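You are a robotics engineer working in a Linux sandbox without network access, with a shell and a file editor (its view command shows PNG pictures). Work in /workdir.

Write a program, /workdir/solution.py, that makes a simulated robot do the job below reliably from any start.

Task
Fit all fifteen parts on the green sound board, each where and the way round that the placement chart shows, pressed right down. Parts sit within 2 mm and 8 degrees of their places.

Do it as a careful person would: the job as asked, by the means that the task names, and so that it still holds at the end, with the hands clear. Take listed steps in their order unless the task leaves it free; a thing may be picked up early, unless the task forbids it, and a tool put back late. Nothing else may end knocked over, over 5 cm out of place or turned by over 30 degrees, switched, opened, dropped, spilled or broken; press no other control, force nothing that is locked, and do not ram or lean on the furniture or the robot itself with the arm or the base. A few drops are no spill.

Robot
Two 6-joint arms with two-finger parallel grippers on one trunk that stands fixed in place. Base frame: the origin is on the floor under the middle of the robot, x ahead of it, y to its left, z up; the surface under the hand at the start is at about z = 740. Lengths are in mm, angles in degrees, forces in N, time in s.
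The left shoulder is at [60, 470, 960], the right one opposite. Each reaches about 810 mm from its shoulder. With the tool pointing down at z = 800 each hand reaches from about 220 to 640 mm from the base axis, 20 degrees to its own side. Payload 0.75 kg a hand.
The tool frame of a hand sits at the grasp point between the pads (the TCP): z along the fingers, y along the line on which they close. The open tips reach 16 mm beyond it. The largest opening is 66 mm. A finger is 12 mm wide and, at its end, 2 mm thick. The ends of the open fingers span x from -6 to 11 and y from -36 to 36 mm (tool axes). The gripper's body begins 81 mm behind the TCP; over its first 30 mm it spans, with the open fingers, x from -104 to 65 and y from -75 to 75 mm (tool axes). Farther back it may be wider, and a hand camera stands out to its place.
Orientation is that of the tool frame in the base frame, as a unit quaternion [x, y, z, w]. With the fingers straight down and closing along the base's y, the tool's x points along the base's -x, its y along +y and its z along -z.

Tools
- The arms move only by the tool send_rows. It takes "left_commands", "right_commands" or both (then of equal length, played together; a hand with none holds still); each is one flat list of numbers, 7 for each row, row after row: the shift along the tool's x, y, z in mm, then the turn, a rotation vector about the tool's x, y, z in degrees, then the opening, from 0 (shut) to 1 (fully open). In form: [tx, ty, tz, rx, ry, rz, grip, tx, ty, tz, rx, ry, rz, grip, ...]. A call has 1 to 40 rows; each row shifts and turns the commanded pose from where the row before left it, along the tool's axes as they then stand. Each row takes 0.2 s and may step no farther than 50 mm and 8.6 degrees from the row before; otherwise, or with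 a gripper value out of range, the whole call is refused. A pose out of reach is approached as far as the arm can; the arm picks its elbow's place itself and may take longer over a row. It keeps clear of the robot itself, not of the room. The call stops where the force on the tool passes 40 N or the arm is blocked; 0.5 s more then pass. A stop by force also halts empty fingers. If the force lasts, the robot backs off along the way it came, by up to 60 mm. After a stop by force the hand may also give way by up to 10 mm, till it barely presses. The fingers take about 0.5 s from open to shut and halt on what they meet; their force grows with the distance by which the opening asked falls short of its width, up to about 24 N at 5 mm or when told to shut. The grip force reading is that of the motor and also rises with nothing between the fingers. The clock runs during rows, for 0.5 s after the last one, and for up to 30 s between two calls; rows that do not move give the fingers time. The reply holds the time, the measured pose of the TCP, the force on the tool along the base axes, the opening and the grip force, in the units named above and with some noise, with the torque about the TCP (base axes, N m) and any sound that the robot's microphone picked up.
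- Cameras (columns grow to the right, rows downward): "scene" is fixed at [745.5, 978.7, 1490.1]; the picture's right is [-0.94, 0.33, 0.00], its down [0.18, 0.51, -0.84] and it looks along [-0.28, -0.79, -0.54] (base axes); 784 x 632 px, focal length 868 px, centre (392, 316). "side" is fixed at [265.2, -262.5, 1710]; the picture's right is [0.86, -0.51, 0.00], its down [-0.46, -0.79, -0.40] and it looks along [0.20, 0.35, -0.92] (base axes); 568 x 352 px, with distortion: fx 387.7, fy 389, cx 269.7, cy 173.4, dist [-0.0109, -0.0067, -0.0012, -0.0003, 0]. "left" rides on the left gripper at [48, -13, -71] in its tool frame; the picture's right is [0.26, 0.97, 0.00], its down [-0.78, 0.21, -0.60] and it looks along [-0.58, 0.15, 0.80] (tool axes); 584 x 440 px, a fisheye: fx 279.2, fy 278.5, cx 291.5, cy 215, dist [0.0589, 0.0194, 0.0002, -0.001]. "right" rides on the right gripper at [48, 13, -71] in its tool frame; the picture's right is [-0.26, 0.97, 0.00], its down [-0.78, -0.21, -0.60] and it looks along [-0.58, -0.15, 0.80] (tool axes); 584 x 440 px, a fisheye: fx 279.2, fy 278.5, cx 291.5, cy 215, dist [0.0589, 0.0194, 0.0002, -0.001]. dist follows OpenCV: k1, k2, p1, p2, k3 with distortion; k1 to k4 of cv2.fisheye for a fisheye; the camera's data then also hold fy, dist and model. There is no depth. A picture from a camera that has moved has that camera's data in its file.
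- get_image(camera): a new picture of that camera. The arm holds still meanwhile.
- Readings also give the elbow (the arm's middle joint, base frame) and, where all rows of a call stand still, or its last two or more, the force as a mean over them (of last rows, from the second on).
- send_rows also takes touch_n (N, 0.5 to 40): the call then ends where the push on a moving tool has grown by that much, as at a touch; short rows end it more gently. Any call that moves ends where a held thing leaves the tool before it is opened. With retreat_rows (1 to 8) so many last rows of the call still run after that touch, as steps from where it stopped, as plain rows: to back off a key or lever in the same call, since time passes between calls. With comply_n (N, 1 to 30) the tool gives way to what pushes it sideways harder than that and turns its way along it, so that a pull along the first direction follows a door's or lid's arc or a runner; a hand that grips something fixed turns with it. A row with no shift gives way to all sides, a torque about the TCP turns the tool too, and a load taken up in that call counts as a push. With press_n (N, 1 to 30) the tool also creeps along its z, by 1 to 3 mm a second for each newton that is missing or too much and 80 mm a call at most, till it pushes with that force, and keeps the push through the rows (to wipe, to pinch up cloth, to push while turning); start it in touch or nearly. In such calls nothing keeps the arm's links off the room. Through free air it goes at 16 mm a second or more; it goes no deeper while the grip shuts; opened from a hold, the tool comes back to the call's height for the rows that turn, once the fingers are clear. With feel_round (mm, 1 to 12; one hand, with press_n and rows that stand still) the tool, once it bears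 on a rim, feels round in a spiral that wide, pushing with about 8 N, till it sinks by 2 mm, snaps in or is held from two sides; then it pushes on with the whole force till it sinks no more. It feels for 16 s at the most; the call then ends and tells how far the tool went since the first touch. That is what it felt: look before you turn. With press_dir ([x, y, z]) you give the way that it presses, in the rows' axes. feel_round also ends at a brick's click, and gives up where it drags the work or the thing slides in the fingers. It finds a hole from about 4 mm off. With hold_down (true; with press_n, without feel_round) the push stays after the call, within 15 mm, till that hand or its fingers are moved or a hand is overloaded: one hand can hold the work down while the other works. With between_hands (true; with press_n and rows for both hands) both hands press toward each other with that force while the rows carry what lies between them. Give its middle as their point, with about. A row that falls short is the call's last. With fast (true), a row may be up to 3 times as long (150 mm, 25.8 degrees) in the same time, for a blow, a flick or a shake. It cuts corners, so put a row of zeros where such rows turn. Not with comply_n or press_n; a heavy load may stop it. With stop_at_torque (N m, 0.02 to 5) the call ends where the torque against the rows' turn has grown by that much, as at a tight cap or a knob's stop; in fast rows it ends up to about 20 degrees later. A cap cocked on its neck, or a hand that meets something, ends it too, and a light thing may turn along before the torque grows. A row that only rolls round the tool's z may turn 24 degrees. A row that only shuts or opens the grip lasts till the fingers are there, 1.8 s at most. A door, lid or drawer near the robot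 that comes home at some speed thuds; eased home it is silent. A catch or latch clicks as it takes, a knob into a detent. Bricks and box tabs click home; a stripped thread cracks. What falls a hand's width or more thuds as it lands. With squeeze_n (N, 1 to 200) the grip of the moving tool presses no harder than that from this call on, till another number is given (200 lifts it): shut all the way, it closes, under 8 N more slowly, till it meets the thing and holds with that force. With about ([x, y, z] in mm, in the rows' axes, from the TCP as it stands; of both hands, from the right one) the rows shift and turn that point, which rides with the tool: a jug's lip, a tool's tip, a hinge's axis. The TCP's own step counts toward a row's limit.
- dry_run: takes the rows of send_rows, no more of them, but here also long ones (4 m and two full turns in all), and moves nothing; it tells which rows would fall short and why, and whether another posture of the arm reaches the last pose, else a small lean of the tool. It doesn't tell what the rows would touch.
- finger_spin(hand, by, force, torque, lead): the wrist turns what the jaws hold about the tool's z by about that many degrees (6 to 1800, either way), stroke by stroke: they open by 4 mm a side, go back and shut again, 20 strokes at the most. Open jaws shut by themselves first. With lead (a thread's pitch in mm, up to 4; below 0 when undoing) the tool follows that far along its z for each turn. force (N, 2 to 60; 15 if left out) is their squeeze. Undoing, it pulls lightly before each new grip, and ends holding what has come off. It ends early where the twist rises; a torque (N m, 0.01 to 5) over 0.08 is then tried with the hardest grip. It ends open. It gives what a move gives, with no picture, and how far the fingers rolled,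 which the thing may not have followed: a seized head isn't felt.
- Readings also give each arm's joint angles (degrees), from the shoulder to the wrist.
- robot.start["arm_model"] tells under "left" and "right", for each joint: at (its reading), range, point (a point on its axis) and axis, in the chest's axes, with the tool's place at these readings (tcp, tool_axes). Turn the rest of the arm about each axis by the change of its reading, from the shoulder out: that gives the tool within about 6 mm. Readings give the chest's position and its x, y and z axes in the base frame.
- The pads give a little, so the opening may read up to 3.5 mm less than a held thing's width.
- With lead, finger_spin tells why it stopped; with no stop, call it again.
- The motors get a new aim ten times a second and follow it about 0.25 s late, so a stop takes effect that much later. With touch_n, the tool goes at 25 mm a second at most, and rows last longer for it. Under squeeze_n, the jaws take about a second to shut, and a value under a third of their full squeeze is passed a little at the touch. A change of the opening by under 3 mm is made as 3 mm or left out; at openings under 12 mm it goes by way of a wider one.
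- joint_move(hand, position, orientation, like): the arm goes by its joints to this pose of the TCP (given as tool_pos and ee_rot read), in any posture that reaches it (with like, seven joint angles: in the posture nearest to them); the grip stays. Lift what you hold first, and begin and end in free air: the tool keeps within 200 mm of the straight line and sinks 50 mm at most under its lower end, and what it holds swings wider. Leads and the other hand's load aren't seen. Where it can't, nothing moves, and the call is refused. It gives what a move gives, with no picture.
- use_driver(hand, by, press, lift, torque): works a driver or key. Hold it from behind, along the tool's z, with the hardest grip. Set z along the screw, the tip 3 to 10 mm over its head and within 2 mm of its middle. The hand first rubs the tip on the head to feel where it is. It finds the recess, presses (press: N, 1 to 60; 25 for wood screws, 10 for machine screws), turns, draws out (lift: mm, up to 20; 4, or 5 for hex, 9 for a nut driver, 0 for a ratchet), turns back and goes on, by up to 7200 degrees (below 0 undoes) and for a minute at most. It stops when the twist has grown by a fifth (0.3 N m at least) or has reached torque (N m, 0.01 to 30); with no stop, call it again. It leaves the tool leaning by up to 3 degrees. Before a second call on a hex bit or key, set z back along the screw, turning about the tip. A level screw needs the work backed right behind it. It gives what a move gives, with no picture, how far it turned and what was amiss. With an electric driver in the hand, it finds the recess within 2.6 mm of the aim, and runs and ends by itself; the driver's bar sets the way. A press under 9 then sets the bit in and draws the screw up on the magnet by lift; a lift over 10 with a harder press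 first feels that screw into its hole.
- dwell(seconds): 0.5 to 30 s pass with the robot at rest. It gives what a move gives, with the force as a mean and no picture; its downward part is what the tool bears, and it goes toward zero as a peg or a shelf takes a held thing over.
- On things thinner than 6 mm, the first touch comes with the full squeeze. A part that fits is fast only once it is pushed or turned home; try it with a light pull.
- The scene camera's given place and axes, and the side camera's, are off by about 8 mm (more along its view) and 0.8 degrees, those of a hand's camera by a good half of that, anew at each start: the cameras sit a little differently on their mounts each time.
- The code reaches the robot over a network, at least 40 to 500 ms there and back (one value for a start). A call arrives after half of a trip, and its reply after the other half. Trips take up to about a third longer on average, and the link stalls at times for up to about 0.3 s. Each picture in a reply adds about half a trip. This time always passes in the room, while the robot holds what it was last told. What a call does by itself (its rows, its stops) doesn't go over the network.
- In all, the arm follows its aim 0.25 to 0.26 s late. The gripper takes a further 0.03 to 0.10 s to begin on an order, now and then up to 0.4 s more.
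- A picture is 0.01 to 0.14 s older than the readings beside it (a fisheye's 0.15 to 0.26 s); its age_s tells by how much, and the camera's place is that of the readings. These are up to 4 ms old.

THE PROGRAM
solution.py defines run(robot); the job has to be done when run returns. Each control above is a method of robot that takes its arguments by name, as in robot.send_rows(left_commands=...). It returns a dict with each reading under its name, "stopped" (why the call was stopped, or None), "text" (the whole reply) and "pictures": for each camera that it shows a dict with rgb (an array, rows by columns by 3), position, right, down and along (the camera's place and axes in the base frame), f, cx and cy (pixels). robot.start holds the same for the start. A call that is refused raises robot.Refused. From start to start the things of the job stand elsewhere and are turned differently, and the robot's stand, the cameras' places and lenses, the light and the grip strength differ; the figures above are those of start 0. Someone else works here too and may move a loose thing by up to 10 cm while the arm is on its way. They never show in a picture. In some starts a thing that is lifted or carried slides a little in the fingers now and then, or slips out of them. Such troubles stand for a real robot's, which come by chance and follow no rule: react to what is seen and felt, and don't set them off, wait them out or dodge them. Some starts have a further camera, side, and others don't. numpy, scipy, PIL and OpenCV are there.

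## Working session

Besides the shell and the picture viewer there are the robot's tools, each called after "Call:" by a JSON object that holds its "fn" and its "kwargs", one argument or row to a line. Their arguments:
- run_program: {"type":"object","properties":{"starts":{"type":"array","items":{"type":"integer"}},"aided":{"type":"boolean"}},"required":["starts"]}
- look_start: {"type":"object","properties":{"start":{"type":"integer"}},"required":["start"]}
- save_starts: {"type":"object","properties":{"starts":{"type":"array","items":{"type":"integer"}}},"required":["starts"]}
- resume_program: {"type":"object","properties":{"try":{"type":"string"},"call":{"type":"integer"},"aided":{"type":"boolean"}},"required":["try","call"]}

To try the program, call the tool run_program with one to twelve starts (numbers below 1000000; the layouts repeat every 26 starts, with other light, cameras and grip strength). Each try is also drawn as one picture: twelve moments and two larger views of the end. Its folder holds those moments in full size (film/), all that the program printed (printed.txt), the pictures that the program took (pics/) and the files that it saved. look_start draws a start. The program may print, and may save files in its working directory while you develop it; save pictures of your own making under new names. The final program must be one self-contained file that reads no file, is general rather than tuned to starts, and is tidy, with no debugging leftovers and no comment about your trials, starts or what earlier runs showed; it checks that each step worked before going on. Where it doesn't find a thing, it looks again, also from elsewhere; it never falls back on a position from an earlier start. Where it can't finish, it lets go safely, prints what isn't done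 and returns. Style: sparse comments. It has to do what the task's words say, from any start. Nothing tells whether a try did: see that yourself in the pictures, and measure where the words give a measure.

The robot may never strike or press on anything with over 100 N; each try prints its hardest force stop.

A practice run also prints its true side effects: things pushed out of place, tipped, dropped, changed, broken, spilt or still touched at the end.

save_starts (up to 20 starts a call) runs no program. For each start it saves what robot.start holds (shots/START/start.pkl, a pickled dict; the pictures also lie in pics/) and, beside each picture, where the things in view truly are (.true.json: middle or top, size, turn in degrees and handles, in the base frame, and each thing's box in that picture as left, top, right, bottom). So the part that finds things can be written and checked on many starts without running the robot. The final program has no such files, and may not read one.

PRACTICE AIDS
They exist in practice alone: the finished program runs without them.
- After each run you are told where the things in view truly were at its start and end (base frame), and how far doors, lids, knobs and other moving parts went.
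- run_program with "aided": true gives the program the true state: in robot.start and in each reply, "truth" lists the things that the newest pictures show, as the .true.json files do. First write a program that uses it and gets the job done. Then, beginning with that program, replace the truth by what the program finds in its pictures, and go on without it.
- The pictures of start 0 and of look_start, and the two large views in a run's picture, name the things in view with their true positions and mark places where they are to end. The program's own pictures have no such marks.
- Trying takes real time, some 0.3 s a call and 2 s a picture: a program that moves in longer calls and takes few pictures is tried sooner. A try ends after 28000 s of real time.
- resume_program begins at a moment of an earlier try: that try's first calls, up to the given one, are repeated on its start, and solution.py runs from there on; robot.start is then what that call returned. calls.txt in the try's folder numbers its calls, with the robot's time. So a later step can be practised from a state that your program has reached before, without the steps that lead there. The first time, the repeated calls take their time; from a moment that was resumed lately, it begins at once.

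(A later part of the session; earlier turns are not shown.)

```bash
cd /workdir && cat src/g_bench.py src/f_sight.py
```

```text
# ---------------------------------------------------------------- what lies on the table

AREA = (220, 800, -680, 560)


def clear_pixels(view, mount, width):
    """Where a hand camera sees past its own fingers."""
    pixels = np.indices(view.free.shape)[::-1, ::4, ::4].transpose(1, 2, 0) + 1.5
    hidden = gripper(width).cast(np.eye(4), mount[:3, 3], view.at(mount).rays(pixels))[1] >= 0
    hidden |= norm(pixels - view.c, axis=-1) > 1.17 * view.f[0]
    hidden = cv2.dilate(hidden.astype(np.uint8), np.ones((3, 3)))
    return view.free & (1 - cv2.resize(hidden, view.free.shape[::-1], interpolation=cv2.INTER_NEAREST))


def cells(points):
    """Indices into a map of the area with one cell a millimetre."""
    i = np.clip(points[..., 0] - AREA[0] + .5, 0, AREA[1] - AREA[0])
    j = np.clip(points[..., 1] - AREA[2] + .5, 0, AREA[3] - AREA[2])
    return i.astype(int), j.astype(int)


def relief(things):
    """Map of the heights of the things' tops."""
    heights = np.full((AREA[1] - AREA[0] + 1, AREA[3] - AREA[2] + 1), TABLE, np.float32)
    for thing in things:
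        corners = apply(thing.T, thing.shape.corners)
        low, high = np.floor(corners.min(0)), np.ceil(corners.max(0))
        points, eye = grid(low[0], high[0], low[1], high[1], 1, TABLE), thing.centre + 3000 * Z
        depth = thing.shape.cast(thing.T, eye, points - eye)[0]
        heights[cells(points)] = np.maximum(heights[cells(points)], eye[2] - depth * (eye[2] - TABLE))
    return heights


def find_pads(views):
    points, votes = grid(*AREA, 3, TABLE + 12), 0
    for view in views:
        r, g, b = (view.sample(points) * view.gains).transpose(2, 0, 1)
        pale = (np.minimum(g, b) > 115) & (r > .75 * g)
        votes = votes + (2. * pale - 1) * view.sample(points, view.free) * 300 / norm(points - view.T[:3, 3], axis=-1)
    offsets, scores = grid(-117, 117, -117, 117, 3), []
    for yaw in range(-90, 90, 3):
        outside = (abs(offsets @ rz(yaw))[..., :2] - PAD.high[:2]).max(-1)
        inner, rim = outside < 0, (outside >= 0) & (outside < 12)
        scores.append(cv2.filter2D(np.tanh(votes), -1, inner / inner.sum() - rim / rim.sum()))
    scores, pads = np.array(scores), []
    while len(pads) < 2 and scores.max() > 1.2:
        k, i, j = np.unravel_index(scores.argmax(), scores.shape)
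        pad = Thing("pad", PAD, frame(points[i, j] - 12 * Z, rz(3 * k - 90)))
        scores[:, norm(points - points[i, j], axis=-1) < 95] = 0
        patches = [facing(v, pad, [], 8) for v in nearest(views, pad.centre, 60)[:4]]
        pads.append(slide(pad, patches, 1.2))
    return pads


def nearest(views, point, radius):
    """The views that show the place, the best first."""
    rated = [(norm(v.T[:3, 3] - point) / (v.sees(point, radius) + .01) ** 2, v) for v in views]
    return [v for rate, v in sorted(rated, key=lambda r: r[0]) if rate < 900]


def slide(thing, patches, step=.4):
    """The thing shifted and turned on the level till it fits the pictures."""
    def vary(x):
        return thing.moved([x[0], x[1], 0, 0, 0, x[2]])
    return vary(align(patches, vary, [4, 4, 8], [step, step, 2], 8))


def strangeness(views, points, things):
    """Positive where the pictures agree that something unknown is at the points; and how well they see there."""
    total, weights = 0, 1e-6
    for view in views:
        patch = Patch(view, points, things)
        weight = patch.valid * (250 / norm(patch.rays, axis=-1)) ** 2
        total, weights = total + weight * np.clip(1.5 - patch.known, -6, 2.5), weights + weight
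    return total / weights, weights


def odd_places(views, things):
    """Guessed heights of the big unknown things, and the small unknown spots with their strength, strongest first."""
    points = grid(*AREA, 2)
    points[..., 2] = relief(things)[::2, ::2] + 6
    odd, weights = strangeness(views, points, things)
    mask = ((odd > 0) | (weights < .2)).astype(np.uint8)
    big = cv2.morphologyEx(cv2.morphologyEx(mask, cv2.MORPH_CLOSE, disc(2)), cv2.MORPH_OPEN, disc(9))
    _, labels, stats, _ = cv2.connectedComponentsWithStats(big)
    big[stats[labels, cv2.CC_STAT_AREA] < 700] = 0
    clutter = TABLE + big * np.minimum(20 + 4.4 * cv2.distanceTransform(big, cv2.DIST_L2, 5), 220)
    mass = blur((mask & (1 - cv2.dilate(big, disc(2)))).astype(np.float32), 3) * np.minimum(weights, 1)
    spots = []
    while mass.max() > .12 and len(spots) < 40:
        spots.append((mass.max(), points[np.unravel_index(mass.argmax(), mass.shape)]))
        mass[norm((points - spots[-1][1])[..., :2], axis=-1) < 20] = 0
    return clutter.repeat(2, 0).repeat(2, 1)[:-1, :-1], spots


def red_spot(views, things):
    """Where on the pads a thin red board shows best."""
    points, red = grid(*AREA, 2, TABLE + 34), 0
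    for view in views:
        logs = np.log(view.sample(points) * view.gains + 12)
        steep = (view.T[2, 3] - points[..., 2]) / norm(view.T[:3, 3] - points, axis=-1)
        red = red + (likelihood(logs, *COLOURS["red"]) > 2) * view.sample(points, view.free) * steep ** 6
    red = blur(red * (abs(relief(things)[::2, ::2] - TABLE - PAD.high[2]) < 1), 4)
    return [(1, points[np.unravel_index(red.argmax(), red.shape)] - 16 * Z)] * int(red.max() > .005)


def relocated(part, view, things):
    """The part where one picture shows it, near where it was thought to be, and how well it matches there."""
    wide = facing(view, part, things, 14, 1.6)
    moved = climb(lambda x: part.moved([x[0], x[1], 0, 0, 0, x[2]]), [wide], [3, 3, 4], 6)
    fits = [slide(start, [facing(view, start, things, 5)]) for start in (part, moved)]
    stays, moves = rate([wide], fits)
    best = fits[int(moves > stays + .06 * abs(stays))]
    return best, match(wide, best)


@functools.cache
def lying(kind, roll):
    """A part's axes on its side, with the face up that a hand leaning toward that azimuth is on."""
    shape = PARTS[kind]
    return max((ry(90 + tilt) @ rz(-roll) for tilt in range(-18, 19)),
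               key=lambda R: ((shape.hull - Z * shape.high[2] / 2) @ R[2]).min())


def resting(kind, R, place):
    """The part with these axes, its body over the place and its lowest point at the place's height."""
    shape = PARTS[kind]
    p = place - R[:, 2] * shape.high[2] / 2
    return Thing(kind, shape, frame([p[0], p[1], place[2] - (shape.hull @ R[2]).min()], R))


def footing(place, heights):
    """The levels on which a part may rest at the place, and whether it may lean on an edge."""
    near, around = (heights[cells(grid(-r, r, -r, r, 4) + place)] for r in (4, 20))
    levels = [level for level in (TABLE, TABLE + PAD.high[2], BOARD_TOP) if (abs(near - level) < 1).any()]
    return levels or [BOARD_TOP], np.ptp(around) > 5


def rough_fits(place, levels, beside_edge, views, things, kinds):
    """The best fit near the place for each way that each kind can rest, the best first."""
    step, reach = 1.5, 7
    points = grid(-33, 33, -33, 33, step) + np.r_[place[:2], np.mean(levels) + 8]
    patches, inner = [Patch(view, points, things) for view in views], len(points) - 2 * reach
    windows = [np.lib.stride_tricks.sliding_window_view(p.evidence, (inner, inner), (1, 2))
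               .reshape(len(COLOURS), -1, inner * inner) for p in patches]
    fits = []
    for kind, level in itertools.product(kinds, levels):
        rolls = range(0, 180 if kind in EITHER_WAY else 360, 45 if kind in ROUND else 90)
        rests = [(lying(kind, roll), 0) for roll in (rolls[:1] if kind in ROUND & EITHER_WAY else rolls)]
        if beside_edge and level == levels[0]:
            rests += [(ry(24) @ R, 0) for R, _ in rests]
        upright = [(np.eye(3), PIN)] if level > TABLE + 5 else [(np.eye(3), 0)] * (kind == "buzzer")
        for R, sunk in rests + [(rx(180), 0)] + upright:
            tries = [resting(kind, rz(yaw) @ R, np.r_[place[:2], level - sunk]) for yaw in range(0, 360, 18)]
            frames, total = np.array([t.T for t in tries]), 0
            for patch, window in zip(patches, windows):
                depth, facet = PARTS[kind].cast(frames, patch.eye, patch.rays[reach:-reach, reach:-reach])
                colours = np.where(patch.eye[2] + depth * patch.rays[0, 0, 2] > level - 1, facet // 8, -1)
                for c in set(PARTS[kind].colours):
                    total = total + (colours == c).reshape(len(tries), -1).astype(np.float32) @ window[c].T
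            k, i, j = np.unravel_index(total.argmax(), (len(tries), 2 * reach + 1, 2 * reach + 1))
            fits.append((total.max(), tries[k].moved([(i - reach) * step, (j - reach) * step, 0, 0, 0, 0])))
    return sorted(fits, key=lambda fit: -fit[0])


def refined(thing, views, things, rounds=7):
    patches = [facing(view, thing, things, 5) for view in views]
    return thing.moved(align(patches, thing.moved, [2, 2, 2, 5, 5, 5], [.4, .4, .4, 2, 2, 2], rounds))


def same_pose(a, b):
    turns = [np.eye(3), rz(180)] if a.kind in EITHER_WAY else [np.eye(3)]
    return a.kind == b.kind and min(norm(turn_of(a.T[:3, :3].T @ b.T[:3, :3] @ R)) for R in turns) < 35


def look_alikes(thing):
    turns = list(Rotation.create_group("O").as_matrix())
    if thing.kind in ROUND:
        turns = [R @ rz(roll) for R in (np.eye(3), rx(180)) for roll in range(0, 360, 12)]
    return [thing.turned(R) for R in turns]


def settle(thing, patches, beside_edge):
    """The thing slid, turned and rolled as its support allows till its colours fit."""
    across = np.cross(Z, thing.T[:3, 2]) * beside_edge

    def vary(x):
        return thing.turned(rz(x[4] * (thing.kind in ROUND))).moved([*x[:3], *(x[3] * Z + x[5] * across)])
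    return climb(vary, patches, [1.5, 1.5, .3 + beside_edge, 8, 20, 6])


def recognise(candidates, beside_edge, views, things):
    """The part that explains the pictures best, its score, and its lead over the next best, which is also given."""
    around = Thing("", Shape(rod("mat", 17, 17)), frame(candidates[0].centre))
    coarse, fine = ([facing(view, around, things, 2, size) for view in views] for size in (2.6, .9))
    climbed = [settle(thing, coarse, beside_edge) for thing in candidates]
    scores = np.array([rate(coarse, [thing])[0] for thing in climbed])
    rated, seen = [], []
    for k in np.argsort(-scores)[:3]:
        if scores[k] >= scores.max() - .15 * abs(scores.max()) and not any(same_pose(climbed[k], t) for t in seen):
            seen.append(refined(climbed[k], views, things))
            alike = [t for t in look_alikes(seen[-1]) if t.hull[:, 2].min() > TABLE - 4] + seen[-1:]
            alike = [alike[i] for i in np.argsort(-rate(coarse, alike))[:12]]
            rated += zip(rate(fine, alike), alike)
    for _ in range(2):
        score, best = max(rated, key=lambda r: r[0])
        rival_score, rival = max([r for r in rated if not same_pose(r[1], best)] + [(0, best)], key=lambda r: r[0])
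        for thing in (best, rival):
            if not any(thing is t for t in seen):
                seen.append(refined(thing, views, things, 4))
                rated = [r for r in rated if r[1] is not thing] + [(rate(fine, seen[-1:])[0], seen[-1])]
    return best, score, score - rival_score, rival


def levelled(part, levels):
    """The part put square on its support, where it nearly is so."""
    roll = heading(-part.T[2, :3])
    roll = round(roll) if part.kind in ROUND else 90 * round(roll / 90)
    up = max((lying(part.kind, roll % 360)[2], Z, -Z), key=lambda up: up @ part.T[2, :3])
    tilt = np.degrees(np.cross(part.T[:3, :3] @ up, Z))
    square = part.moved(np.r_[0, 0, 0, tilt])
    drop = min((square.hull[:, 2].min() - level + sunk for level in levels for sunk in (0, PIN * (up[2] > .99))), key=abs)
    return square.moved([0, 0, -drop, 0, 0, 0]) if norm(tilt) < 7 and abs(drop) < 2.5 else part


def telling(a, b, sights):
    """For each line of sight, how differently the two things look along it."""
    counts = []
    for sight in sights:
        eye, across = a.centre - 150 * sight, np.linalg.svd(sight[None])[2][1:]
        rays = 150 * sight + grid(-18, 18, -18, 18, 1.2)[..., :2] @ across
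        one, other = (t.shape.cast(t.T, eye, rays)[1] // 8 for t in (a, b))
        counts.append((one != other).sum())
    return np.array(counts) / (max(counts) + 1)


# ---------------------------------------------------------------- a part in the hand, in the tool's frame

def squeezed(held, width):
    """The part once the fingers have squared and centred it; they may have passed its pins by."""
    closing = held.T[1, :3]
    normal = np.round(closing / abs(closing).max() * .5001)
    if held.kind in ROUND and not normal[2]:
        normal = np.r_[closing[:2], 0] / norm(closing[:2])
    held = held.moved(np.r_[0, 0, 0, np.degrees(np.cross(held.T[:3, :3] @ normal, Y))])
    across = min(held.hull[:, 1], held.hull[held.shape.hull[:, 2] > -1, 1], key=lambda y: abs(np.ptp(y) - width - 1))
    return held.moved([0, -(across.max() + across.min()) / 2, 0, 0, 0, 0]), np.ptp(across)


def slipped(held, x):
    return held.turned(rz(x[3] * (held.kind in ROUND))).moved([x[0], x[4], x[1], x[5], x[2], x[6]])


def align_held(held, shots):
    """The part lined up with the shots, and patches of them that are put right."""
    patches = [facing(view, held, things, 5) for view, things in shots]
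    x = align(patches, lambda x: slipped(held, x), [2, 2, 5, 10, .25, .7, .7], [.4, .4, 2, 4, .4, 2, 2], 8)
    held = slipped(held, x)
    return held, [facing(view.at(shifted(view.T, -p.shift)), held, things, 5) for (view, things), p in zip(shots, patches)]


def best_alike(held, patches):
    """The way round in which the part fits the patches best, and its score."""
    alike = [t for t in look_alikes(held) if abs(np.ptp(t.hull[:, 1]) - np.ptp(held.hull[:, 1])) < 2.5]
    leads = np.array([rate([patch], alike) - rate([patch], [held]) for patch in patches])
    bonus = [250 * same_pose(t, held) + 60 * np.allclose(t.T, held.T) for t in alike]
    # The hand's own camera looks against the light, so each of the other pictures must agree to a change.
    best = alike[np.where(leads[1:].min(0) > -150, leads.sum(0) + bonus, -np.inf).argmax()]
    return best, rate(patches, [best])[0]


def fit_held(held, shots):
    """The part as these views, each with the things round it, show it in the fingers."""
    coarse = [facing(view, held, things, 12, 1.6) for view, things in shots]
    found = climb(lambda x: slipped(held, np.r_[x, 0, 0, 0]), coarse, [2.5, 2.5, 10, 8], 7)
    apart = norm(gap(found.T, held.T) / [1, 1, 1, 4, 4, 4]) > 2
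    fits, scores = zip(*(best_alike(*align_held(start, shots)) for start in [held, found][:1 + apart]))
    return align_held(fits[int(scores[-1] > scores[0] + .06 * abs(scores[0]))], shots)[0]


# ---------------------------------------------------------------- fitting shapes to pictures

class Thing:
    def __init__(self, kind, shape, T):
        self.kind, self.shape, self.T = kind, shape, T

    @property
    def centre(self):
        return apply(self.T, self.shape.middle)

    @property
    def hull(self):
        return apply(self.T, self.shape.hull)

    def at(self, T):
        return Thing(self.kind, self.shape, T)

    def turned(self, R):
        """Turned in its own axes about the middle of its body."""
        middle = frame([0, 0, self.shape.high[2] / 2])
        return self.at(self.T @ middle @ frame(R=R) @ inverse(middle))

    def moved(self, x):
        """Shifted by x[:3] and turned about its centre by x[3:]."""
        return self.at(nudged(frame(self.centre), x) @ frame(-self.centre) @ self.T)


def likelihood(logs, usual, bright, hue):
    """Log likelihood of a colour, given log(rgb + 12)."""
    usual = np.array(usual, np.float32)
    d, along = logs - np.log(usual + 12), usual / (usual + 12)
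    lit = d @ (along / (norm(along) + 1e-6))
    off = (lit / (1.73 * bright)) ** 2 + (np.einsum("...i,...i", d, d) - lit ** 2) / hue ** 2
    return -3.5 * np.log1p(off / 4) - float(np.log(bright * hue * hue))


class Patch:
    """Part of a picture, resampled at the given points, with what is known to lie along each ray."""

    def __init__(self, view, points, things):
        self.eye, self.rays = view.T[:3, 3], points - view.T[:3, 3]
        self.rgb = view.sample(points) * view.gains
        self.valid, self.ridges = view.sample(points, view.free) > 0, view.sample(points, view.ridges)
        i, j = np.array(points.shape[:2]) // 2
        uv = view.project(points[i:i + 2, j:j + 2])
        self.area = abs(np.linalg.det([uv[1, 0] - uv[0, 0], uv[0, 1] - uv[0, 0]]))
        self.strides, self.view = np.array([points[i + 1, j], points[i, j + 1]]) - points[i, j], view
        self.depth = np.full(points.shape[:2], np.inf)
        self.behind = np.zeros(self.depth.shape, np.int16)
        sight = self.rays[i, j] / norm(self.rays[i, j])
        cone = np.arccos(np.clip((self.rays[::4, ::4] @ sight / norm(self.rays[::4, ::4], axis=-1)).min(), -1, 1))
        for thing in things:
            to = thing.centre - self.eye
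            if np.arccos(to @ sight / norm(to) * .9999) > cone + .05 + 1.6 * thing.shape.radius / norm(to):
                continue
            depth, facet = thing.shape.cast(thing.T, self.eye, self.rays)
            self.behind = np.where(depth < self.depth, facet // 8, self.behind)
            self.depth = np.minimum(depth, self.depth)

    def render(self, thing):
        depth, facet = thing.shape.cast(thing.T, self.eye, self.rays)
        return np.where(depth < self.depth + .01, facet, -1)

    def known(self):
        """How well what is known to be there explains each cell."""
        logs, best = np.log(self.rgb + 12), np.full(self.depth.shape, -99, np.float32)
        for index in np.unique(self.behind):
            name, own = list(COLOURS)[index], self.behind == index
            looks = [(COLOURS[c], rare) for c, rare in {name: 0, **MARKINGS.get(name, {})}.items()]
            if name in MARKINGS and (own & self.valid).sum() > 400:
                looks.append(((np.median(self.rgb[own & self.valid], 0), .2, .055), 0))
            near = cv2.dilate(own.astype(np.uint8), np.ones((3, 3))) > 0
            best[near] = np.max([best[near]] + [likelihood(logs[near], *look) - rare for look, rare in looks], 0)
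        return best

    def evidence(self):
        """For each colour, how much better it explains each cell than what is known to be there."""
        logs = np.log(self.rgb + 12)
        fits = {name: likelihood(logs, *look) for name, look in COLOURS.items()}
        gain = np.array([np.maximum(fits[name], fits[SHEEN.get(name, name)] - .7) for name in COLOURS]) - self.known
        gain -= np.maximum(gain.max(0) - 6, 0)
        gain = np.maximum(gain, -5)
        metal, pad = map(list(COLOURS).index, ("metal", "pad"))
        gain[metal] = np.clip(36 * self.ridges - 12, -6, 16) * (self.behind != pad)
        return (gain * self.valid * self.area).astype(np.float32)

    def scores(self, shape, frames):
        depth, facet = shape.cast(frames, self.eye, self.rays)
        return (np.take_along_axis(self.evidence, facet // 8, 0) * (depth < self.depth + .01)).sum((1, 2))

    def palette(self, facets):
        """Paint for a rendering: each facet's colour as the picture shows it nearby."""
        pixel = self.area ** -.5
        paints = {}
        for f in np.unique(facets):
            pure = (blur((facets == f).astype(np.float32), pixel) ** 4 * self.valid)[..., None]
            total = blur(np.concatenate([self.rgb * pure, pure], -1), 2.5 * pixel) + 1e-4 * np.dstack(
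                [self.rgb, np.ones_like(pure)])
            paints[f] = total[..., :3] / total[..., 3:]

        def paint(facets):
            image = self.rgb.copy()
            for f, colour in paints.items():
                np.copyto(image, colour, where=(facets == f)[..., None])
            return blur(image, pixel)
        return paint


def facing(view, thing, things, margin=4, coarse=.7):
    """The patch across the line of sight that holds the thing."""
    eye, centre = view.T[:3, 3], thing.centre
    sight = centre - eye
    a = np.cross(sight, [.31, .52, .8])
    axes = np.array([a / norm(a), np.cross(sight, a) / norm(sight) / norm(a)])
    corners = apply(thing.T, thing.shape.corners) - eye
    flat = corners @ axes.T * (sight @ sight / (corners @ sight))[:, None]
    low, high = flat.min(0) - margin, flat.max(0) + margin
    step = max(coarse * norm(sight) / view.f[0], (high - low).max() / 170)
    return Patch(view, centre + grid(low[0], high[0], low[1], high[1], step)[..., :2] @ axes, things)


def rate(patches, things):
    return sum(patch.scores(things[0].shape, np.array([t.T for t in things])) for patch in patches)


def match(patch, thing):
    """The evidence for each pixel of the thing: about 4 where it is there, below 0 where it is not."""
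    return rate([patch], [thing])[0] / (((patch.render(thing) >= 0) & patch.valid).sum() * patch.area + 20)


def climb(vary, patches, spread, rounds=8):
    """The thing vary(x) whose colours show best, by a random search that narrows."""
    rng, mean, spread = np.random.default_rng(0), np.zeros(len(spread)), np.array(spread, float)
    for _ in range(rounds):
        tries = mean + np.vstack([0 * mean, rng.normal(size=(29, len(mean)))]) * spread
        best = tries[np.argsort(-rate(patches, [vary(x) for x in tries]))[:6]]
        spread, mean = .6 * spread + .4 * np.sqrt(((best - mean) ** 2).mean(0)), best.mean(0)
    return vary(mean)


def align(patches, vary, spread, steps, rounds=6):
    """The x for which the thing vary(x) lines up with the pictures' edges.

    Each picture may shift by its own slack and by a drift that all share; each patch keeps its shift.
    """
    n, slopes = len(steps), {}
    drift = np.vstack([np.zeros((n, 3))] + [np.linalg.pinv(p.strides).T @ p.view.drift for p in patches])
    spread = np.r_[spread, [p.view.slack / norm(stride) for p in patches for stride in p.strides]]
    prior = np.linalg.inv(np.diag(spread ** 2) + drift @ drift.T)
    x, steps = np.zeros(len(spread)), np.r_[steps, np.ones(2 * len(patches))]
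    for turn_number in range(rounds):
        H, g = prior.copy(), -prior @ x
        for k, patch in enumerate(patches):
            own = np.r_[:n, n + 2 * k, n + 2 * k + 1]

            def render(dx):
                thing = vary(x[:n] + dx)
                return patch.render(thing.at(shifted(thing.T, x[own[n:]] @ patch.strides)))
            facets, pixel = render(0), patch.area ** -.5
            paint = patch.palette(facets)
            drawn = paint(facets)
            if turn_number % 2 == 0:
                slopes[k] = [(render(d), render(-d)) for d in np.diag(steps[:n])]
            edges = np.array(np.gradient(drawn, axis=(0, 1)))
            J = np.concatenate([[(paint(a) - paint(b)) / (2 * s) for (a, b), s in zip(slopes[k], steps)], -edges])
            miss = blur(patch.rgb, .6 * pixel) - drawn
            contrast = blur((edges * edges).sum((0, 3)), pixel) * pixel ** 2
            weight = patch.valid * patch.area / (30 + contrast + .3 * blur((miss * miss).sum(-1), pixel))
            weighed = (J * weight[..., None]).reshape(n + 2, -1) * .25
            H[np.ix_(own, own)] += weighed @ J.reshape(n + 2, -1).T
            g[own] += weighed @ miss.ravel()
        step = np.clip(1.3 * np.linalg.solve(H, g), -3 * steps, 3 * steps)
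        x = x + step
        if abs(step / steps).max() < .08:
            break
    for patch, shift in zip(patches, x[n:].reshape(-1, 2)):
        patch.shift = shift @ patch.strides
    return x[:n]
```

```bash
cd /workdir && cat xlog.py x12.py stored.py | cut -c1-220 && cat dev.py && ls runs | tail -8
```

```text
# ---- development wrapper
import pickle, time, traceback, os
class Stop(BaseException): pass
LOG = dict(views=[], events=[], states={}, moves=[])
CFG = dict(steps=99, setbacks=8, restore=None, minutes=100)
ST = dict(n=0, t=0, truth=[], t0=time.time(), job=None, steps=0, setbacks=0, pictures=None)
np.set_printoptions(precision=1, suppress=True, linewidth=200)
_print = print
def say(*a):
    with open('log.txt', 'a') as f: _print(f"[{ST['n']} {(time.time() - ST['t0']) / 60:.0f}m]", *a, file=f)
def print(*a): say('!!', *a)
def plain(t): return t and (t.kind, t.T.copy())
def ev(kind, **k): LOG['events'].append(dict(k, what=kind, n=ST['n'], t=ST['t']))
class Spy:
    def __init__(s, r): s.r, s.start, s.Refused = r, r.start, r.Refused
    def send_rows(s, **k):
        ST['n'] += 1; r = s.r.send_rows(**k); ST['t'] = r['time_s']; h = list(k)[0][:-9]
        LOG['moves'].append((ST['n'], h, r['time_s'], r[h + '_tool_pos'], r[h + '_contact_force'], r[h + '_width'], r['stopped'], [l for l in r['text'].split('\n') if 'heard' in l]))
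        if 'short' in r['text']: say('short', [l for l in r['text'].split('\n') if 'short' in l])
        if 'heard' in r['text'] and 'snap' not in r['text']: say('heard', LOG['moves'][-1][-1])
        return r
    def get_image(s, **k):
        ST['n'] += 1; r = s.r.get_image(**k); ST['truth'] = r.get('truth', []); return r
def wrap_(cls, name, after=None, before=None):
    f = getattr(cls, name) if cls else globals()[name]
    def g(*a, **k):
        if before: before(*a, **k)
        r = f(*a, **k)
        if after: after(r, *a, **k)
        return r
    setattr(cls, name, g) if cls else globals().__setitem__(name, g)
def face(t):
    u = t.T[2, :3]; return f'tilt {np.degrees(np.arccos(np.clip(u[2], -1, 1))):.0f} roll {heading(-u):.0f} yaw {heading(t.T[:3, 2] if abs(u[2]) < .8 else t.T[:3, 0]):.0f}'
def state(j):
    return dict(n=ST['n'], board=j.board, marks=(j.atlas.marks, j.atlas.patterns) if not LOG['states'] else None, clutter=j.clutter[::2, ::2].astype(np.float16), order=list(j.order), surveys=j.surveys,
                lists={k: [plain(t) for t in getattr(j, k)] for k in ('fixtures', 'loose', 'unknown')}, seated={k: plain(t) for k, t in j.seated.items()},
                arms=[dict(x=a.cal.x, q=a.q, aim=a.aim, slack=a.slack, opening=a.opening, camera_bias=a.camera_bias, width=a.width) for a in j.arms])
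def thing_(p): return Thing(p[0], dict(PARTS, holder=HOLDER, pad=PAD, unknown=LUMP)[p[0]], p[1])
def restore(j, S, marks):
    j.board, j.order, j.surveys = S['board'], S['order'], max(S['surveys'], 2); j.atlas = Atlas.__new__(Atlas); j.atlas.marks, j.atlas.patterns = marks
    j.clutter = S['clutter'].astype(np.float32).repeat(2, 0).repeat(2, 1)[:-1, :-1]
    for k, l in S['lists'].items(): setattr(j, k, [thing_(p) for p in l])
    j.seated = {k: thing_(p) for k, p in S['seated'].items()}
    for a, d in zip(j.arms, S['arms']): d = dict(d); a.cal.set(d.pop('x')); a.__dict__.update(d)
def on_look(v, arm):
    LOG['views'].append(dict(n=ST['n'], hand=arm.hand, T=v.T, q=arm.q.copy(), width=arm.width, truth=ST['truth'], tools={a.hand: a.pose for a in ST['job'].arms},
                             widths={a.hand: a.width for a in ST['job'].arms}, held={a.hand: plain(a.held) for a in ST['job'].arms}, things=[plain(t) for t in ST['job'].things()]))
wrap_(Arm, 'look', on_look)
wrap_(Bench, '__init__', before=lambda s, r: ST.update(job=s))
wrap_(Bench, 'calibrate', lambda r, s, arm, *a: say('cal', arm.hand, len(r[1]), len(arm.cal.sightings), r[0][:2, 3], abs(arm.cal.misses(r[0])).max(0).round(2).tolist() if r[1] else ''))
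wrap_(None, 'recognise', lambda r, *a: ST.update(rec=(int(r[1]), int(r[2]), r[3].kind, len(a[2]))))
wrap_(None, 'match', lambda r, *a: ST.setdefault('m', []).append(round(float(r), 1)))
def on_inspect(r, s, place, kinds):
    ev('inspect', place=place, part=plain(r))
    if not r or ST['steps'] or ST['rec'][1] < 600 and r.kind not in ROUND & EITHER_WAY: say('inspect', (place - s.board[:3, 3]).round(), r and (r.kind, face(r)), ST.get('rec'), ST.get('m', [])[-3:])
wrap_(Bench, 'inspect', on_inspect, lambda *a: ST.update(rec=None))
wrap_(Bench, 'survey', lambda r, s: say('survey', dict(s.missing()), len(s.fixtures), [(t.centre - s.board[:3, 3])[:2].round().tolist() for t in s.unknown]))
def on_step(s, name, step, part):
    if ST['steps'] >= CFG['steps'] or time.time() - ST['t0'] > 60 * CFG['minutes']: raise Stop
    ST['steps'] += 1; LOG['states'][ST['n']] = state(s); T = part.T @ step.grasp
    ev('step', name=name, part=plain(part), grasp=step.grasp, goal=step.goal, hand=step.arm.hand, last=step.last, opening=step.opening, release=step.release)
    say(name, 'FIT' if step.last else 'via', step.arm.hand, f'cost {step.cost:.1f} lean {np.degrees(np.arccos(-T[2, 2])):.0f} open {step.opening:.0f} at', (part.centre - s.board[:3, 3]).round(), face(part))
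wrap_(Job, 'carry_out', before=on_step)
wrap_(Job, 'pick', lambda r, s, part, step: (ev('picked', origin=r, part=plain(part), held=plain(step.arm.held), width=step.arm.width), CFG.get('verbose') and say(' picked', 'width', step.arm.width, round(np.ptp(step.arm
def on_hold(r, held, shots):
    ev('hold', before=plain(held), after=plain(r), shots=len(shots)); d = np.r_[r.centre - held.centre, gap(r.T, held.T)[3:]]
    if CFG.get('verbose') or abs(d[:3]).max() > 2 or abs(d[3:]).max() > 6: say(' show', d)
wrap_(None, 'fit_held', on_hold)
wrap_(Job, 'confirm', lambda r, s, part, step: (ev('confirm', ok=r, before=ST['was'], after=plain(part)), (CFG.get('verbose') or not r) and say(' confirm', r, gap(part.T, ST['was'][1]), ST['m'][0])), lambda s, part, step
wrap_(Atlas, 'correct', lambda r, s, v: (ev('atlas', before=v.T, after=r.T), CFG.get('verbose') and say(' atlas', gap(r.T, v.T))))
def on_lower(r, arm, point, target):
    ev('lower', left=r, miss=apply(arm.pose, point) - target)
    if r > .8 or CFG.get('verbose') or norm((apply(arm.pose, point) - target)[:2]) > 1: say(' lower', apply(arm.pose, point) - target)
wrap_(Arm, 'lower', on_lower)
_bear = Push.bear
def bear_(p, twist):
    was = p.arm.snapped; r = _bear(p, twist)
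    if not was: p.__dict__.setdefault('out', []).append((p.force, p.twist, *(apply(p.arm.pose, p.point) - p.target), p.arm.width))
    return r
Push.bear = bear_
def on_ease(r, p):
    out = getattr(p, 'out', []); ev('push', out=out, snapped=p.arm.snapped); t = [0] + [o[1] for o in out]
    say(' push' if p.arm.held else ' PRESS', 'SNAP' if p.arm.snapped else 'no', ' '.join((f'({o[1]:g})' if o[1] != a else '') + f'{-o[4]:.1f}' for o, a in zip(out, t)), 'F', out and out[-1][0], 'xy', out and (rz(-heading
wrap_(Push, 'ease', on_ease)
wrap_(Job, 'stands', lambda r, s, name, views: (ev('stands', name=name, ok=r), r or say(' stands', name, r)))
def on_recover(s):
    ST['setbacks'] += 1
    if ST['setbacks'] > CFG['setbacks']: raise Stop
wrap_(Job, 'recover', before=on_recover)
_run = run
def run(robot):
    if CFG['restore']:
        S, marks = pickle.loads(CFG['restore']); ST['n'] = S['n']; robot.start.setdefault('pictures', {})
        for h in SIDE: robot.start['pictures'].setdefault(h, dict(position=[0, 0, 0]))
        survey, regret = Bench.survey, Job.regret
        Bench.find_board = lambda s: restore(s, S, marks)
        Job.rank = lambda s: 0
    if CFG.get('first'): Job.rank = lambda s: s.order.sort(key=lambda n: (CFG['first'] + [n]).index(n))
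    try: _run(Spy(robot))
    except Stop: say('stopped early')
    except Exception: print(traceback.format_exc()[-900:])
    finally:
        j = ST['job']; say('end; seated', len(j.seated)); _print('seated', len(j.seated), 'steps', ST['steps'], 'setbacks', ST['setbacks'], f"{(time.time() - ST['t0']) / 60:.0f} min")
        if j.atlas: LOG['marks'] = (j.atlas.marks, j.atlas.patterns); LOG['states'][ST['n']] = state(j); LOG['cal'] = {a.hand: a.cal.x for a in j.arms}
        pickle.dump(LOG, open('log.pkl', 'wb'))

TRUE={'buzzer':'buzzer','choke':'choke coil','small cap':'small capacitor','large cap':'large capacitor','amplifier':'amplifier module','transformer':'audio transformer'}
def truth_of(s,arm,kind,at):
    ts=[t for t in ST['truth'] if t['name']==TRUE[kind]];b=np.array({35:(572,-120),46:(522,-120),32:(522,-120)}.get(ST['start'],(522,-20))+(754,))
    if not ts: return None
    t=min(ts,key=lambda t:norm(np.array(t['centre'])-b-at));return np.array(t['centre'])-b,t['tilt'],wrap(2*(t['yaw']+90))/2
_ins=Job.insert;_sink=Push.sink
def sink(p,most,deepest=PIN+2):
    if p.arm.held and ST['start'] in (46,32): deepest=4.6
    _sink(p,most,deepest)
Push.sink=sink
_b2=Push.bear
Push.bear=lambda p,t: False if p.arm.held and ST['start'] in (46,32) and p.depth>4.6 else _b2(p,t)
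def insert(s,arm,name):
    if ST['start'] in (46,32): return _ins(s,arm,name)
    errors=[4,0,-6,2,-3,0,-2] if arm.held.kind in ROUND else [2,0,-2,1,-3,0]
    for i,e in enumerate(errors):
        if i==0 or redo: s.show(arm)
        seat,opening=s.approach(arm,s.seat_of(name))
        for _ in range(2):
            view=arm.look();truly=s.board@s.atlas.correct(view.at(inverse(s.board)@view.T)).T
            part=arm.held.at(inverse(s.board)@truly@inverse(view.T)@arm.pose@arm.held.T);t=truth_of(s,arm,seat.kind,part.centre)
            if _ or not t: break
            arm.held=arm.held.turned(rz(t[2]-wrap(2*heading(part.T[:3,0]))/2-e));s.approach(arm,s.seat_of(name)) if 0 else arm.straight(shifted(seat.T@inverse(arm.held.T),(PIN+9)*Z),rest=4)
        say('TRIAL',name,arm.hand,f'az {heading(arm.pose[:3,2]):.0f} yaw',t and t[2],'tilt',t and t[1],'err',t and t[0]-part.centre)
        fix=.7*arm.pose[:3,2]*[1,1,0]
        depth=s.try_holes(arm,apply(view.T@inverse(truly),seat.T[:3,3])-fix);snapped=arm.snapped
        arm.look();t=truth_of(s,arm,seat.kind,inverse(s.board)[:3]@np.r_[seat.centre,1]);nominal=apply(inverse(s.board),seat.centre)
        say('   after',t and (t[0]-nominal,t[1:]))
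        before=arm.pose;f=[]
        if i==len(errors)-1 and snapped: break
        for h in (8,16,24,36): arm.straight(shifted(arm.pose,(8 if h<30 else 12)*Z));f.append((round((arm.pose-before)[2,3]),round(LOG['moves'][-1][4][2])))
        arm.look();t=truth_of(s,arm,seat.kind,nominal)
        say('   pulled',f,'w',arm.width,t and (t[0]-nominal,t[1:]))
        if arm.width<3 or t and t[0][2]-nominal[2]<8: s.seated[name]=seat;s.let_go(arm,opening);return
        redo=depth>7.5 or t and t[1]>3
    s.seated[name]=seat;s.let_go(arm,opening);ST['done']=1
    raise Stop
Job.insert=insert

import zlib,base64
STORED=pickle.loads(zlib.decompress(base64.b64decode(b'eJzsfQl8FVWyfiCIbArI6hMRRMFtQEUWFUjoRkECAoLIIkJOAwZZB5BFFDIMiwsyDAYdleHxxx0ZBnFURF4SN2R4DO7IYxBQ0WEQd+QniPKvul11z+m+fW869waSMJXv11luurvO+p2qU3XOya20ZFGFtMjXXXkXZDUbk
def quick_board(s):
    here=s.fixed_views[0].T[:3,3] if 0 else np.array(s.arms[0].robot.start['pictures']['scene']['position'])
    k=min(STORED,key=lambda k:norm(here-STORED[k][0]));_,S,marks=STORED[k];ST['start']=k
    for arm in s.arms: s.travel(arm,arm.REST,False)
    restore(s,dict(S,arms=[dict(x=a['x']) for a in S['arms']]),marks)
    if k in CFG.get('firsts',{}): s.order.sort(key=lambda n:(CFG['firsts'][k]+[n]).index(n))
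Bench.find_board=quick_board
Job.rank=lambda s:0
import pickle,time,sys,glob,json,os
for _f in sorted(glob.glob('/workdir/src/[a-y]_*.py')): exec(compile(open(_f).read(),_f,'exec'))
np.set_printoptions(precision=2,suppress=True,linewidth=200)
def loadview(f):
    d=json.load(open(f[:-4]+'.json'));d['rgb']=cv2.imread(f)[...,::-1].copy();return View(d)
def save(im,f='/tmp/m.png'): cv2.imwrite(f,np.ascontiguousarray(np.clip(im,0,255).astype(np.uint8)[...,::-1]))
def tile(ims,cols):
    h=max(i.shape[0] for i in ims);w=max(i.shape[1] for i in ims)
    ims=[np.pad(i,((0,h-i.shape[0]),(0,w-i.shape[1]),(0,0))) for i in ims]
    while len(ims)%cols: ims.append(ims[0]*0)
    return np.vstack([np.hstack(ims[i:i+cols]) for i in range(0,len(ims),cols)])
def truths(s):
    th={}
    for f in sorted(glob.glob(f'/workdir/shots/{s}/pics/*.true.json')):
        for t in json.load(open(f))['things']: th[(t['name'],tuple(t['centre']))]=t
    return list(th.values())
def calview(s,h,d):
    x,bias=pickle.load(open('/workdir/calx.pkl','rb'))[s,h];C=Calibration(h);C.set(x);v=View(d)
    q=ik(h,shifted(v.T,-bias)@inverse(nominal_mount(h)))
    if q is None:return None
    return v.at(C.tool(q)@C.mount)
def zoom(v,p,r=24,n=260,up=Z):
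    d=np.array(p,float)-v.T[:3,3];d/=norm(d);a=np.cross(d,up);a/=norm(a);b=np.cross(d,a)
    g=np.linspace(-r,r,n);P=np.array(p)+g[None,:,None]*a+g[:,None,None]*b
    uv=v.project(P).astype(np.float32);return cv2.remap(v.rgb,uv[...,0],uv[...,1],cv2.INTER_CUBIC)
BOARDS={s:(522,-20) for s in range(26)}
for _s in (1,4,6,7,11,17,19,20,24):BOARDS[_s]=(522,-120)
BOARDS.update({5:(572,-70),9:(572,-120),14:(572,-20),22:(522,-220)})
KIND={'amplifier module':'amplifier','audio transformer':'transformer','buzzer':'buzzer','choke coil':'choke','film capacitor':'film cap','large capacitor':'large cap','power jack':'jack','relay':'relay','small capacitor':'small cap','terminal block':'terminal','voice module':'voice module','volume control':'volume'}
def plot(series,w=260,h=260,title=''):
    im=np.full((h,w,3),255,np.uint8);al=np.vstack([np.c_[x,y] for x,y in series]);lo,hi=al.min(0),al.max(0);hi=hi+1e-9
    cols=[(200,0,0),(0,140,0),(0,0,220),(200,120,0),(150,0,150),(0,150,150),(0,0,0)]
    for k,(x,y) in enumerate(series):
        p=((np.c_[x,y]-lo)/(hi-lo)*[w-20,-(h-40)]+[10,h-20]).astype(np.int32)
        cv2.polylines(im,[p],False,cols[k%7],1,cv2.LINE_AA)
        for a in p: cv2.circle(im,tuple(map(int,a)),2,cols[k%7],-1)
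    cv2.putText(im,f'{title} x {lo[0]:.2f}..{hi[0]:.2f} y {lo[1]:.2f}..{hi[1]:.2f}',(2,12),0,.35,(0,0,0),1);return im
def loadlog(p):
    L=pickle.load(open(f'/workdir/runs/{p}/log.pkl','rb'));out=[]
    for tag,d in L['views']:
        v=View.__new__(View);v.__dict__.update(d);out.append((tag,v))
    return L,out
def overlay(view,thing,things=(),n=200,r=None,others=()):
    r=r or thing.shape.radius+2;p=thing.centre
    d=p-view.T[:3,3];d/=norm(d);a=np.cross(d,[.02,0,1]);a/=norm(a);b=np.cross(d,a)
    g=np.linspace(-r,r,n);P=p+g[None,:,None]*a+g[:,None,None]*b
    uv=view.project(P).astype(np.float32);im=cv2.remap(view.rgb,uv[...,0],uv[...,1],cv2.INTER_CUBIC)
    im=(np.clip(im*view.gains*1.1,0,255)/255)**.8*255
    for t,col in [(thing,(255,0,255))]+[(o,(255,255,0)) for o in others]:
        f=t.shape.cast(t.T,view.T[:3,3],P-view.T[:3,3])[1]
        e=(f!=np.roll(f,1,0))|(f!=np.roll(f,1,1));e&=(np.indices(f.shape).sum(0)%4<2);im[e]=col
    return im.astype(np.uint8)
def rest_pose(shape,R,p,z=TABLE):
    c=np.vstack([np.array(list(itertools.product(*zip(q['low'],q['high'])))) for q in shape.pieces])@R.T
    m=R@shape.middle;return frame([p[0]-m[0],p[1]-m[1],z-c[:,2].min()],R)

def prep(s):
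    L,V=loadlog(f'020_start{s}')
    for tag,v in V:
        v.slack=.6
        if tag=='fixed': continue
        C=Calibration(v.hand);C.set(L['cal'][v.hand][0]);v.free=np.pad(np.ones(np.subtract(v.rgb.shape[:2],8),np.uint8),4);v.free=clear_pixels(v,C.mount,v.width)
    off=L['board'][:3,3]-np.r_[BOARDS[s],754]
    L['parts']=[(KIND[t['name']],np.array(t['centre'])+off,t) for t in L['truth'] if t['name'] in KIND]
    return L,V
SHAPES=dict(PARTS,holder=HOLDER,pad=PAD,unknown=LUMP)
def th(p): return p and Thing(p[0],SHAPES[p[0]],p[1])
TINT=True
class Log:
    @functools.cache
    def tint(s,h): return np.median([(g:=loadview(s.files[n]).gains)/g[1] for n in [n for n in s.V if s.V[n]['hand']==h][:60:2]],0)
    def __init__(s,run):
        s.dir=f'/workdir/runs/{run}';s.L=pickle.load(open(s.dir+'/log.pkl','rb'));s.V={d['n']:d for d in s.L['views']};s.E=s.L['events']
        s.files=sorted(glob.glob(s.dir+'/pics/*.png'),key=lambda f:int(os.path.basename(f).split('_')[0]))[-len(s.V):];s.files=dict(zip(s.V,s.files))
        s.start=int(run.split('start')[1].split('_')[0]);s.board=list(s.L['states'].values())[0]['board'] if s.L['states'] else None
    def view(s,n):
        d=s.V[n];v=loadview(s.files[n]);v.gains=v.gains[1]*s.tint(d['hand']) if TINT else v.gains;v.T=d['T'];v.free=clear_pixels(v,inverse(d['tools'][d['hand']])@v.T,d['width']);return v
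    def things(s,n): return [th(p) for p in s.V[n]['things']]
    def shot(s,n,hand,slack):
        d=s.V[n];back=inverse(d['tools'][hand]);v=s.view(n);v=v.at(back@v.T);v.slack,v.drift=(.02,v.drift) if d['hand']==hand else (.3,1.5*back[:3,:3])
        return v,[Thing('hand',gripper(d['widths'][hand]+1),np.eye(4))]+[t.at(back@t.T) for t in s.things(n)]
    def truth(s,n,kind):
        off=s.board[:3,3]-np.r_[BOARDS[s.start%26],754]
        return [(np.array(t['centre'])+off,t) for t in s.V[n]['truth'] if KIND.get(t['name'])==kind]
    def holds(s):
        for e in s.E:
            if e['what']=='hold':
                ns=[n for n in s.V if n<=e['n']][-e['shots']:];hand=[h for h,p in s.V[ns[-1]]['held'].items() if p][0];yield e,ns,hand
def job_at(L,n=None):
    ns=sorted(L.L['states']);S=L.L['states'][ns[-1] if n is None else max(k for k in ns if k<=n)]
    j=Job.__new__(Job);j.board=S['board'];j.order=S['order'];j.clutter=S['clutter'].astype(np.float32).repeat(2,0).repeat(2,1)[:-1,:-1]
    for k,l in S['lists'].items(): setattr(j,k,[th(p) for p in l])
    j.seated={k:th(p) for k,p in S['seated'].items()};j.arms=[];j.failed=collections.defaultdict(list);j.pulls=[];j.urgency={};j.moves=collections.Counter()
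    for h,d in zip(SIDE,S['arms']):
        a=Arm.__new__(Arm);a.hand=h;a.cal=Calibration(h);d=dict(d);a.cal.set(d.pop('x'));a.__dict__.update(d);a.held=None;j.arms.append(a)
    j.atlas=Atlas.__new__(Atlas);j.atlas.marks,j.atlas.patterns=L.L['marks']
    return j
038_start27
038_start30
038_start33
038_start40
038_start41
038_start47
038_start48
038_start50
```

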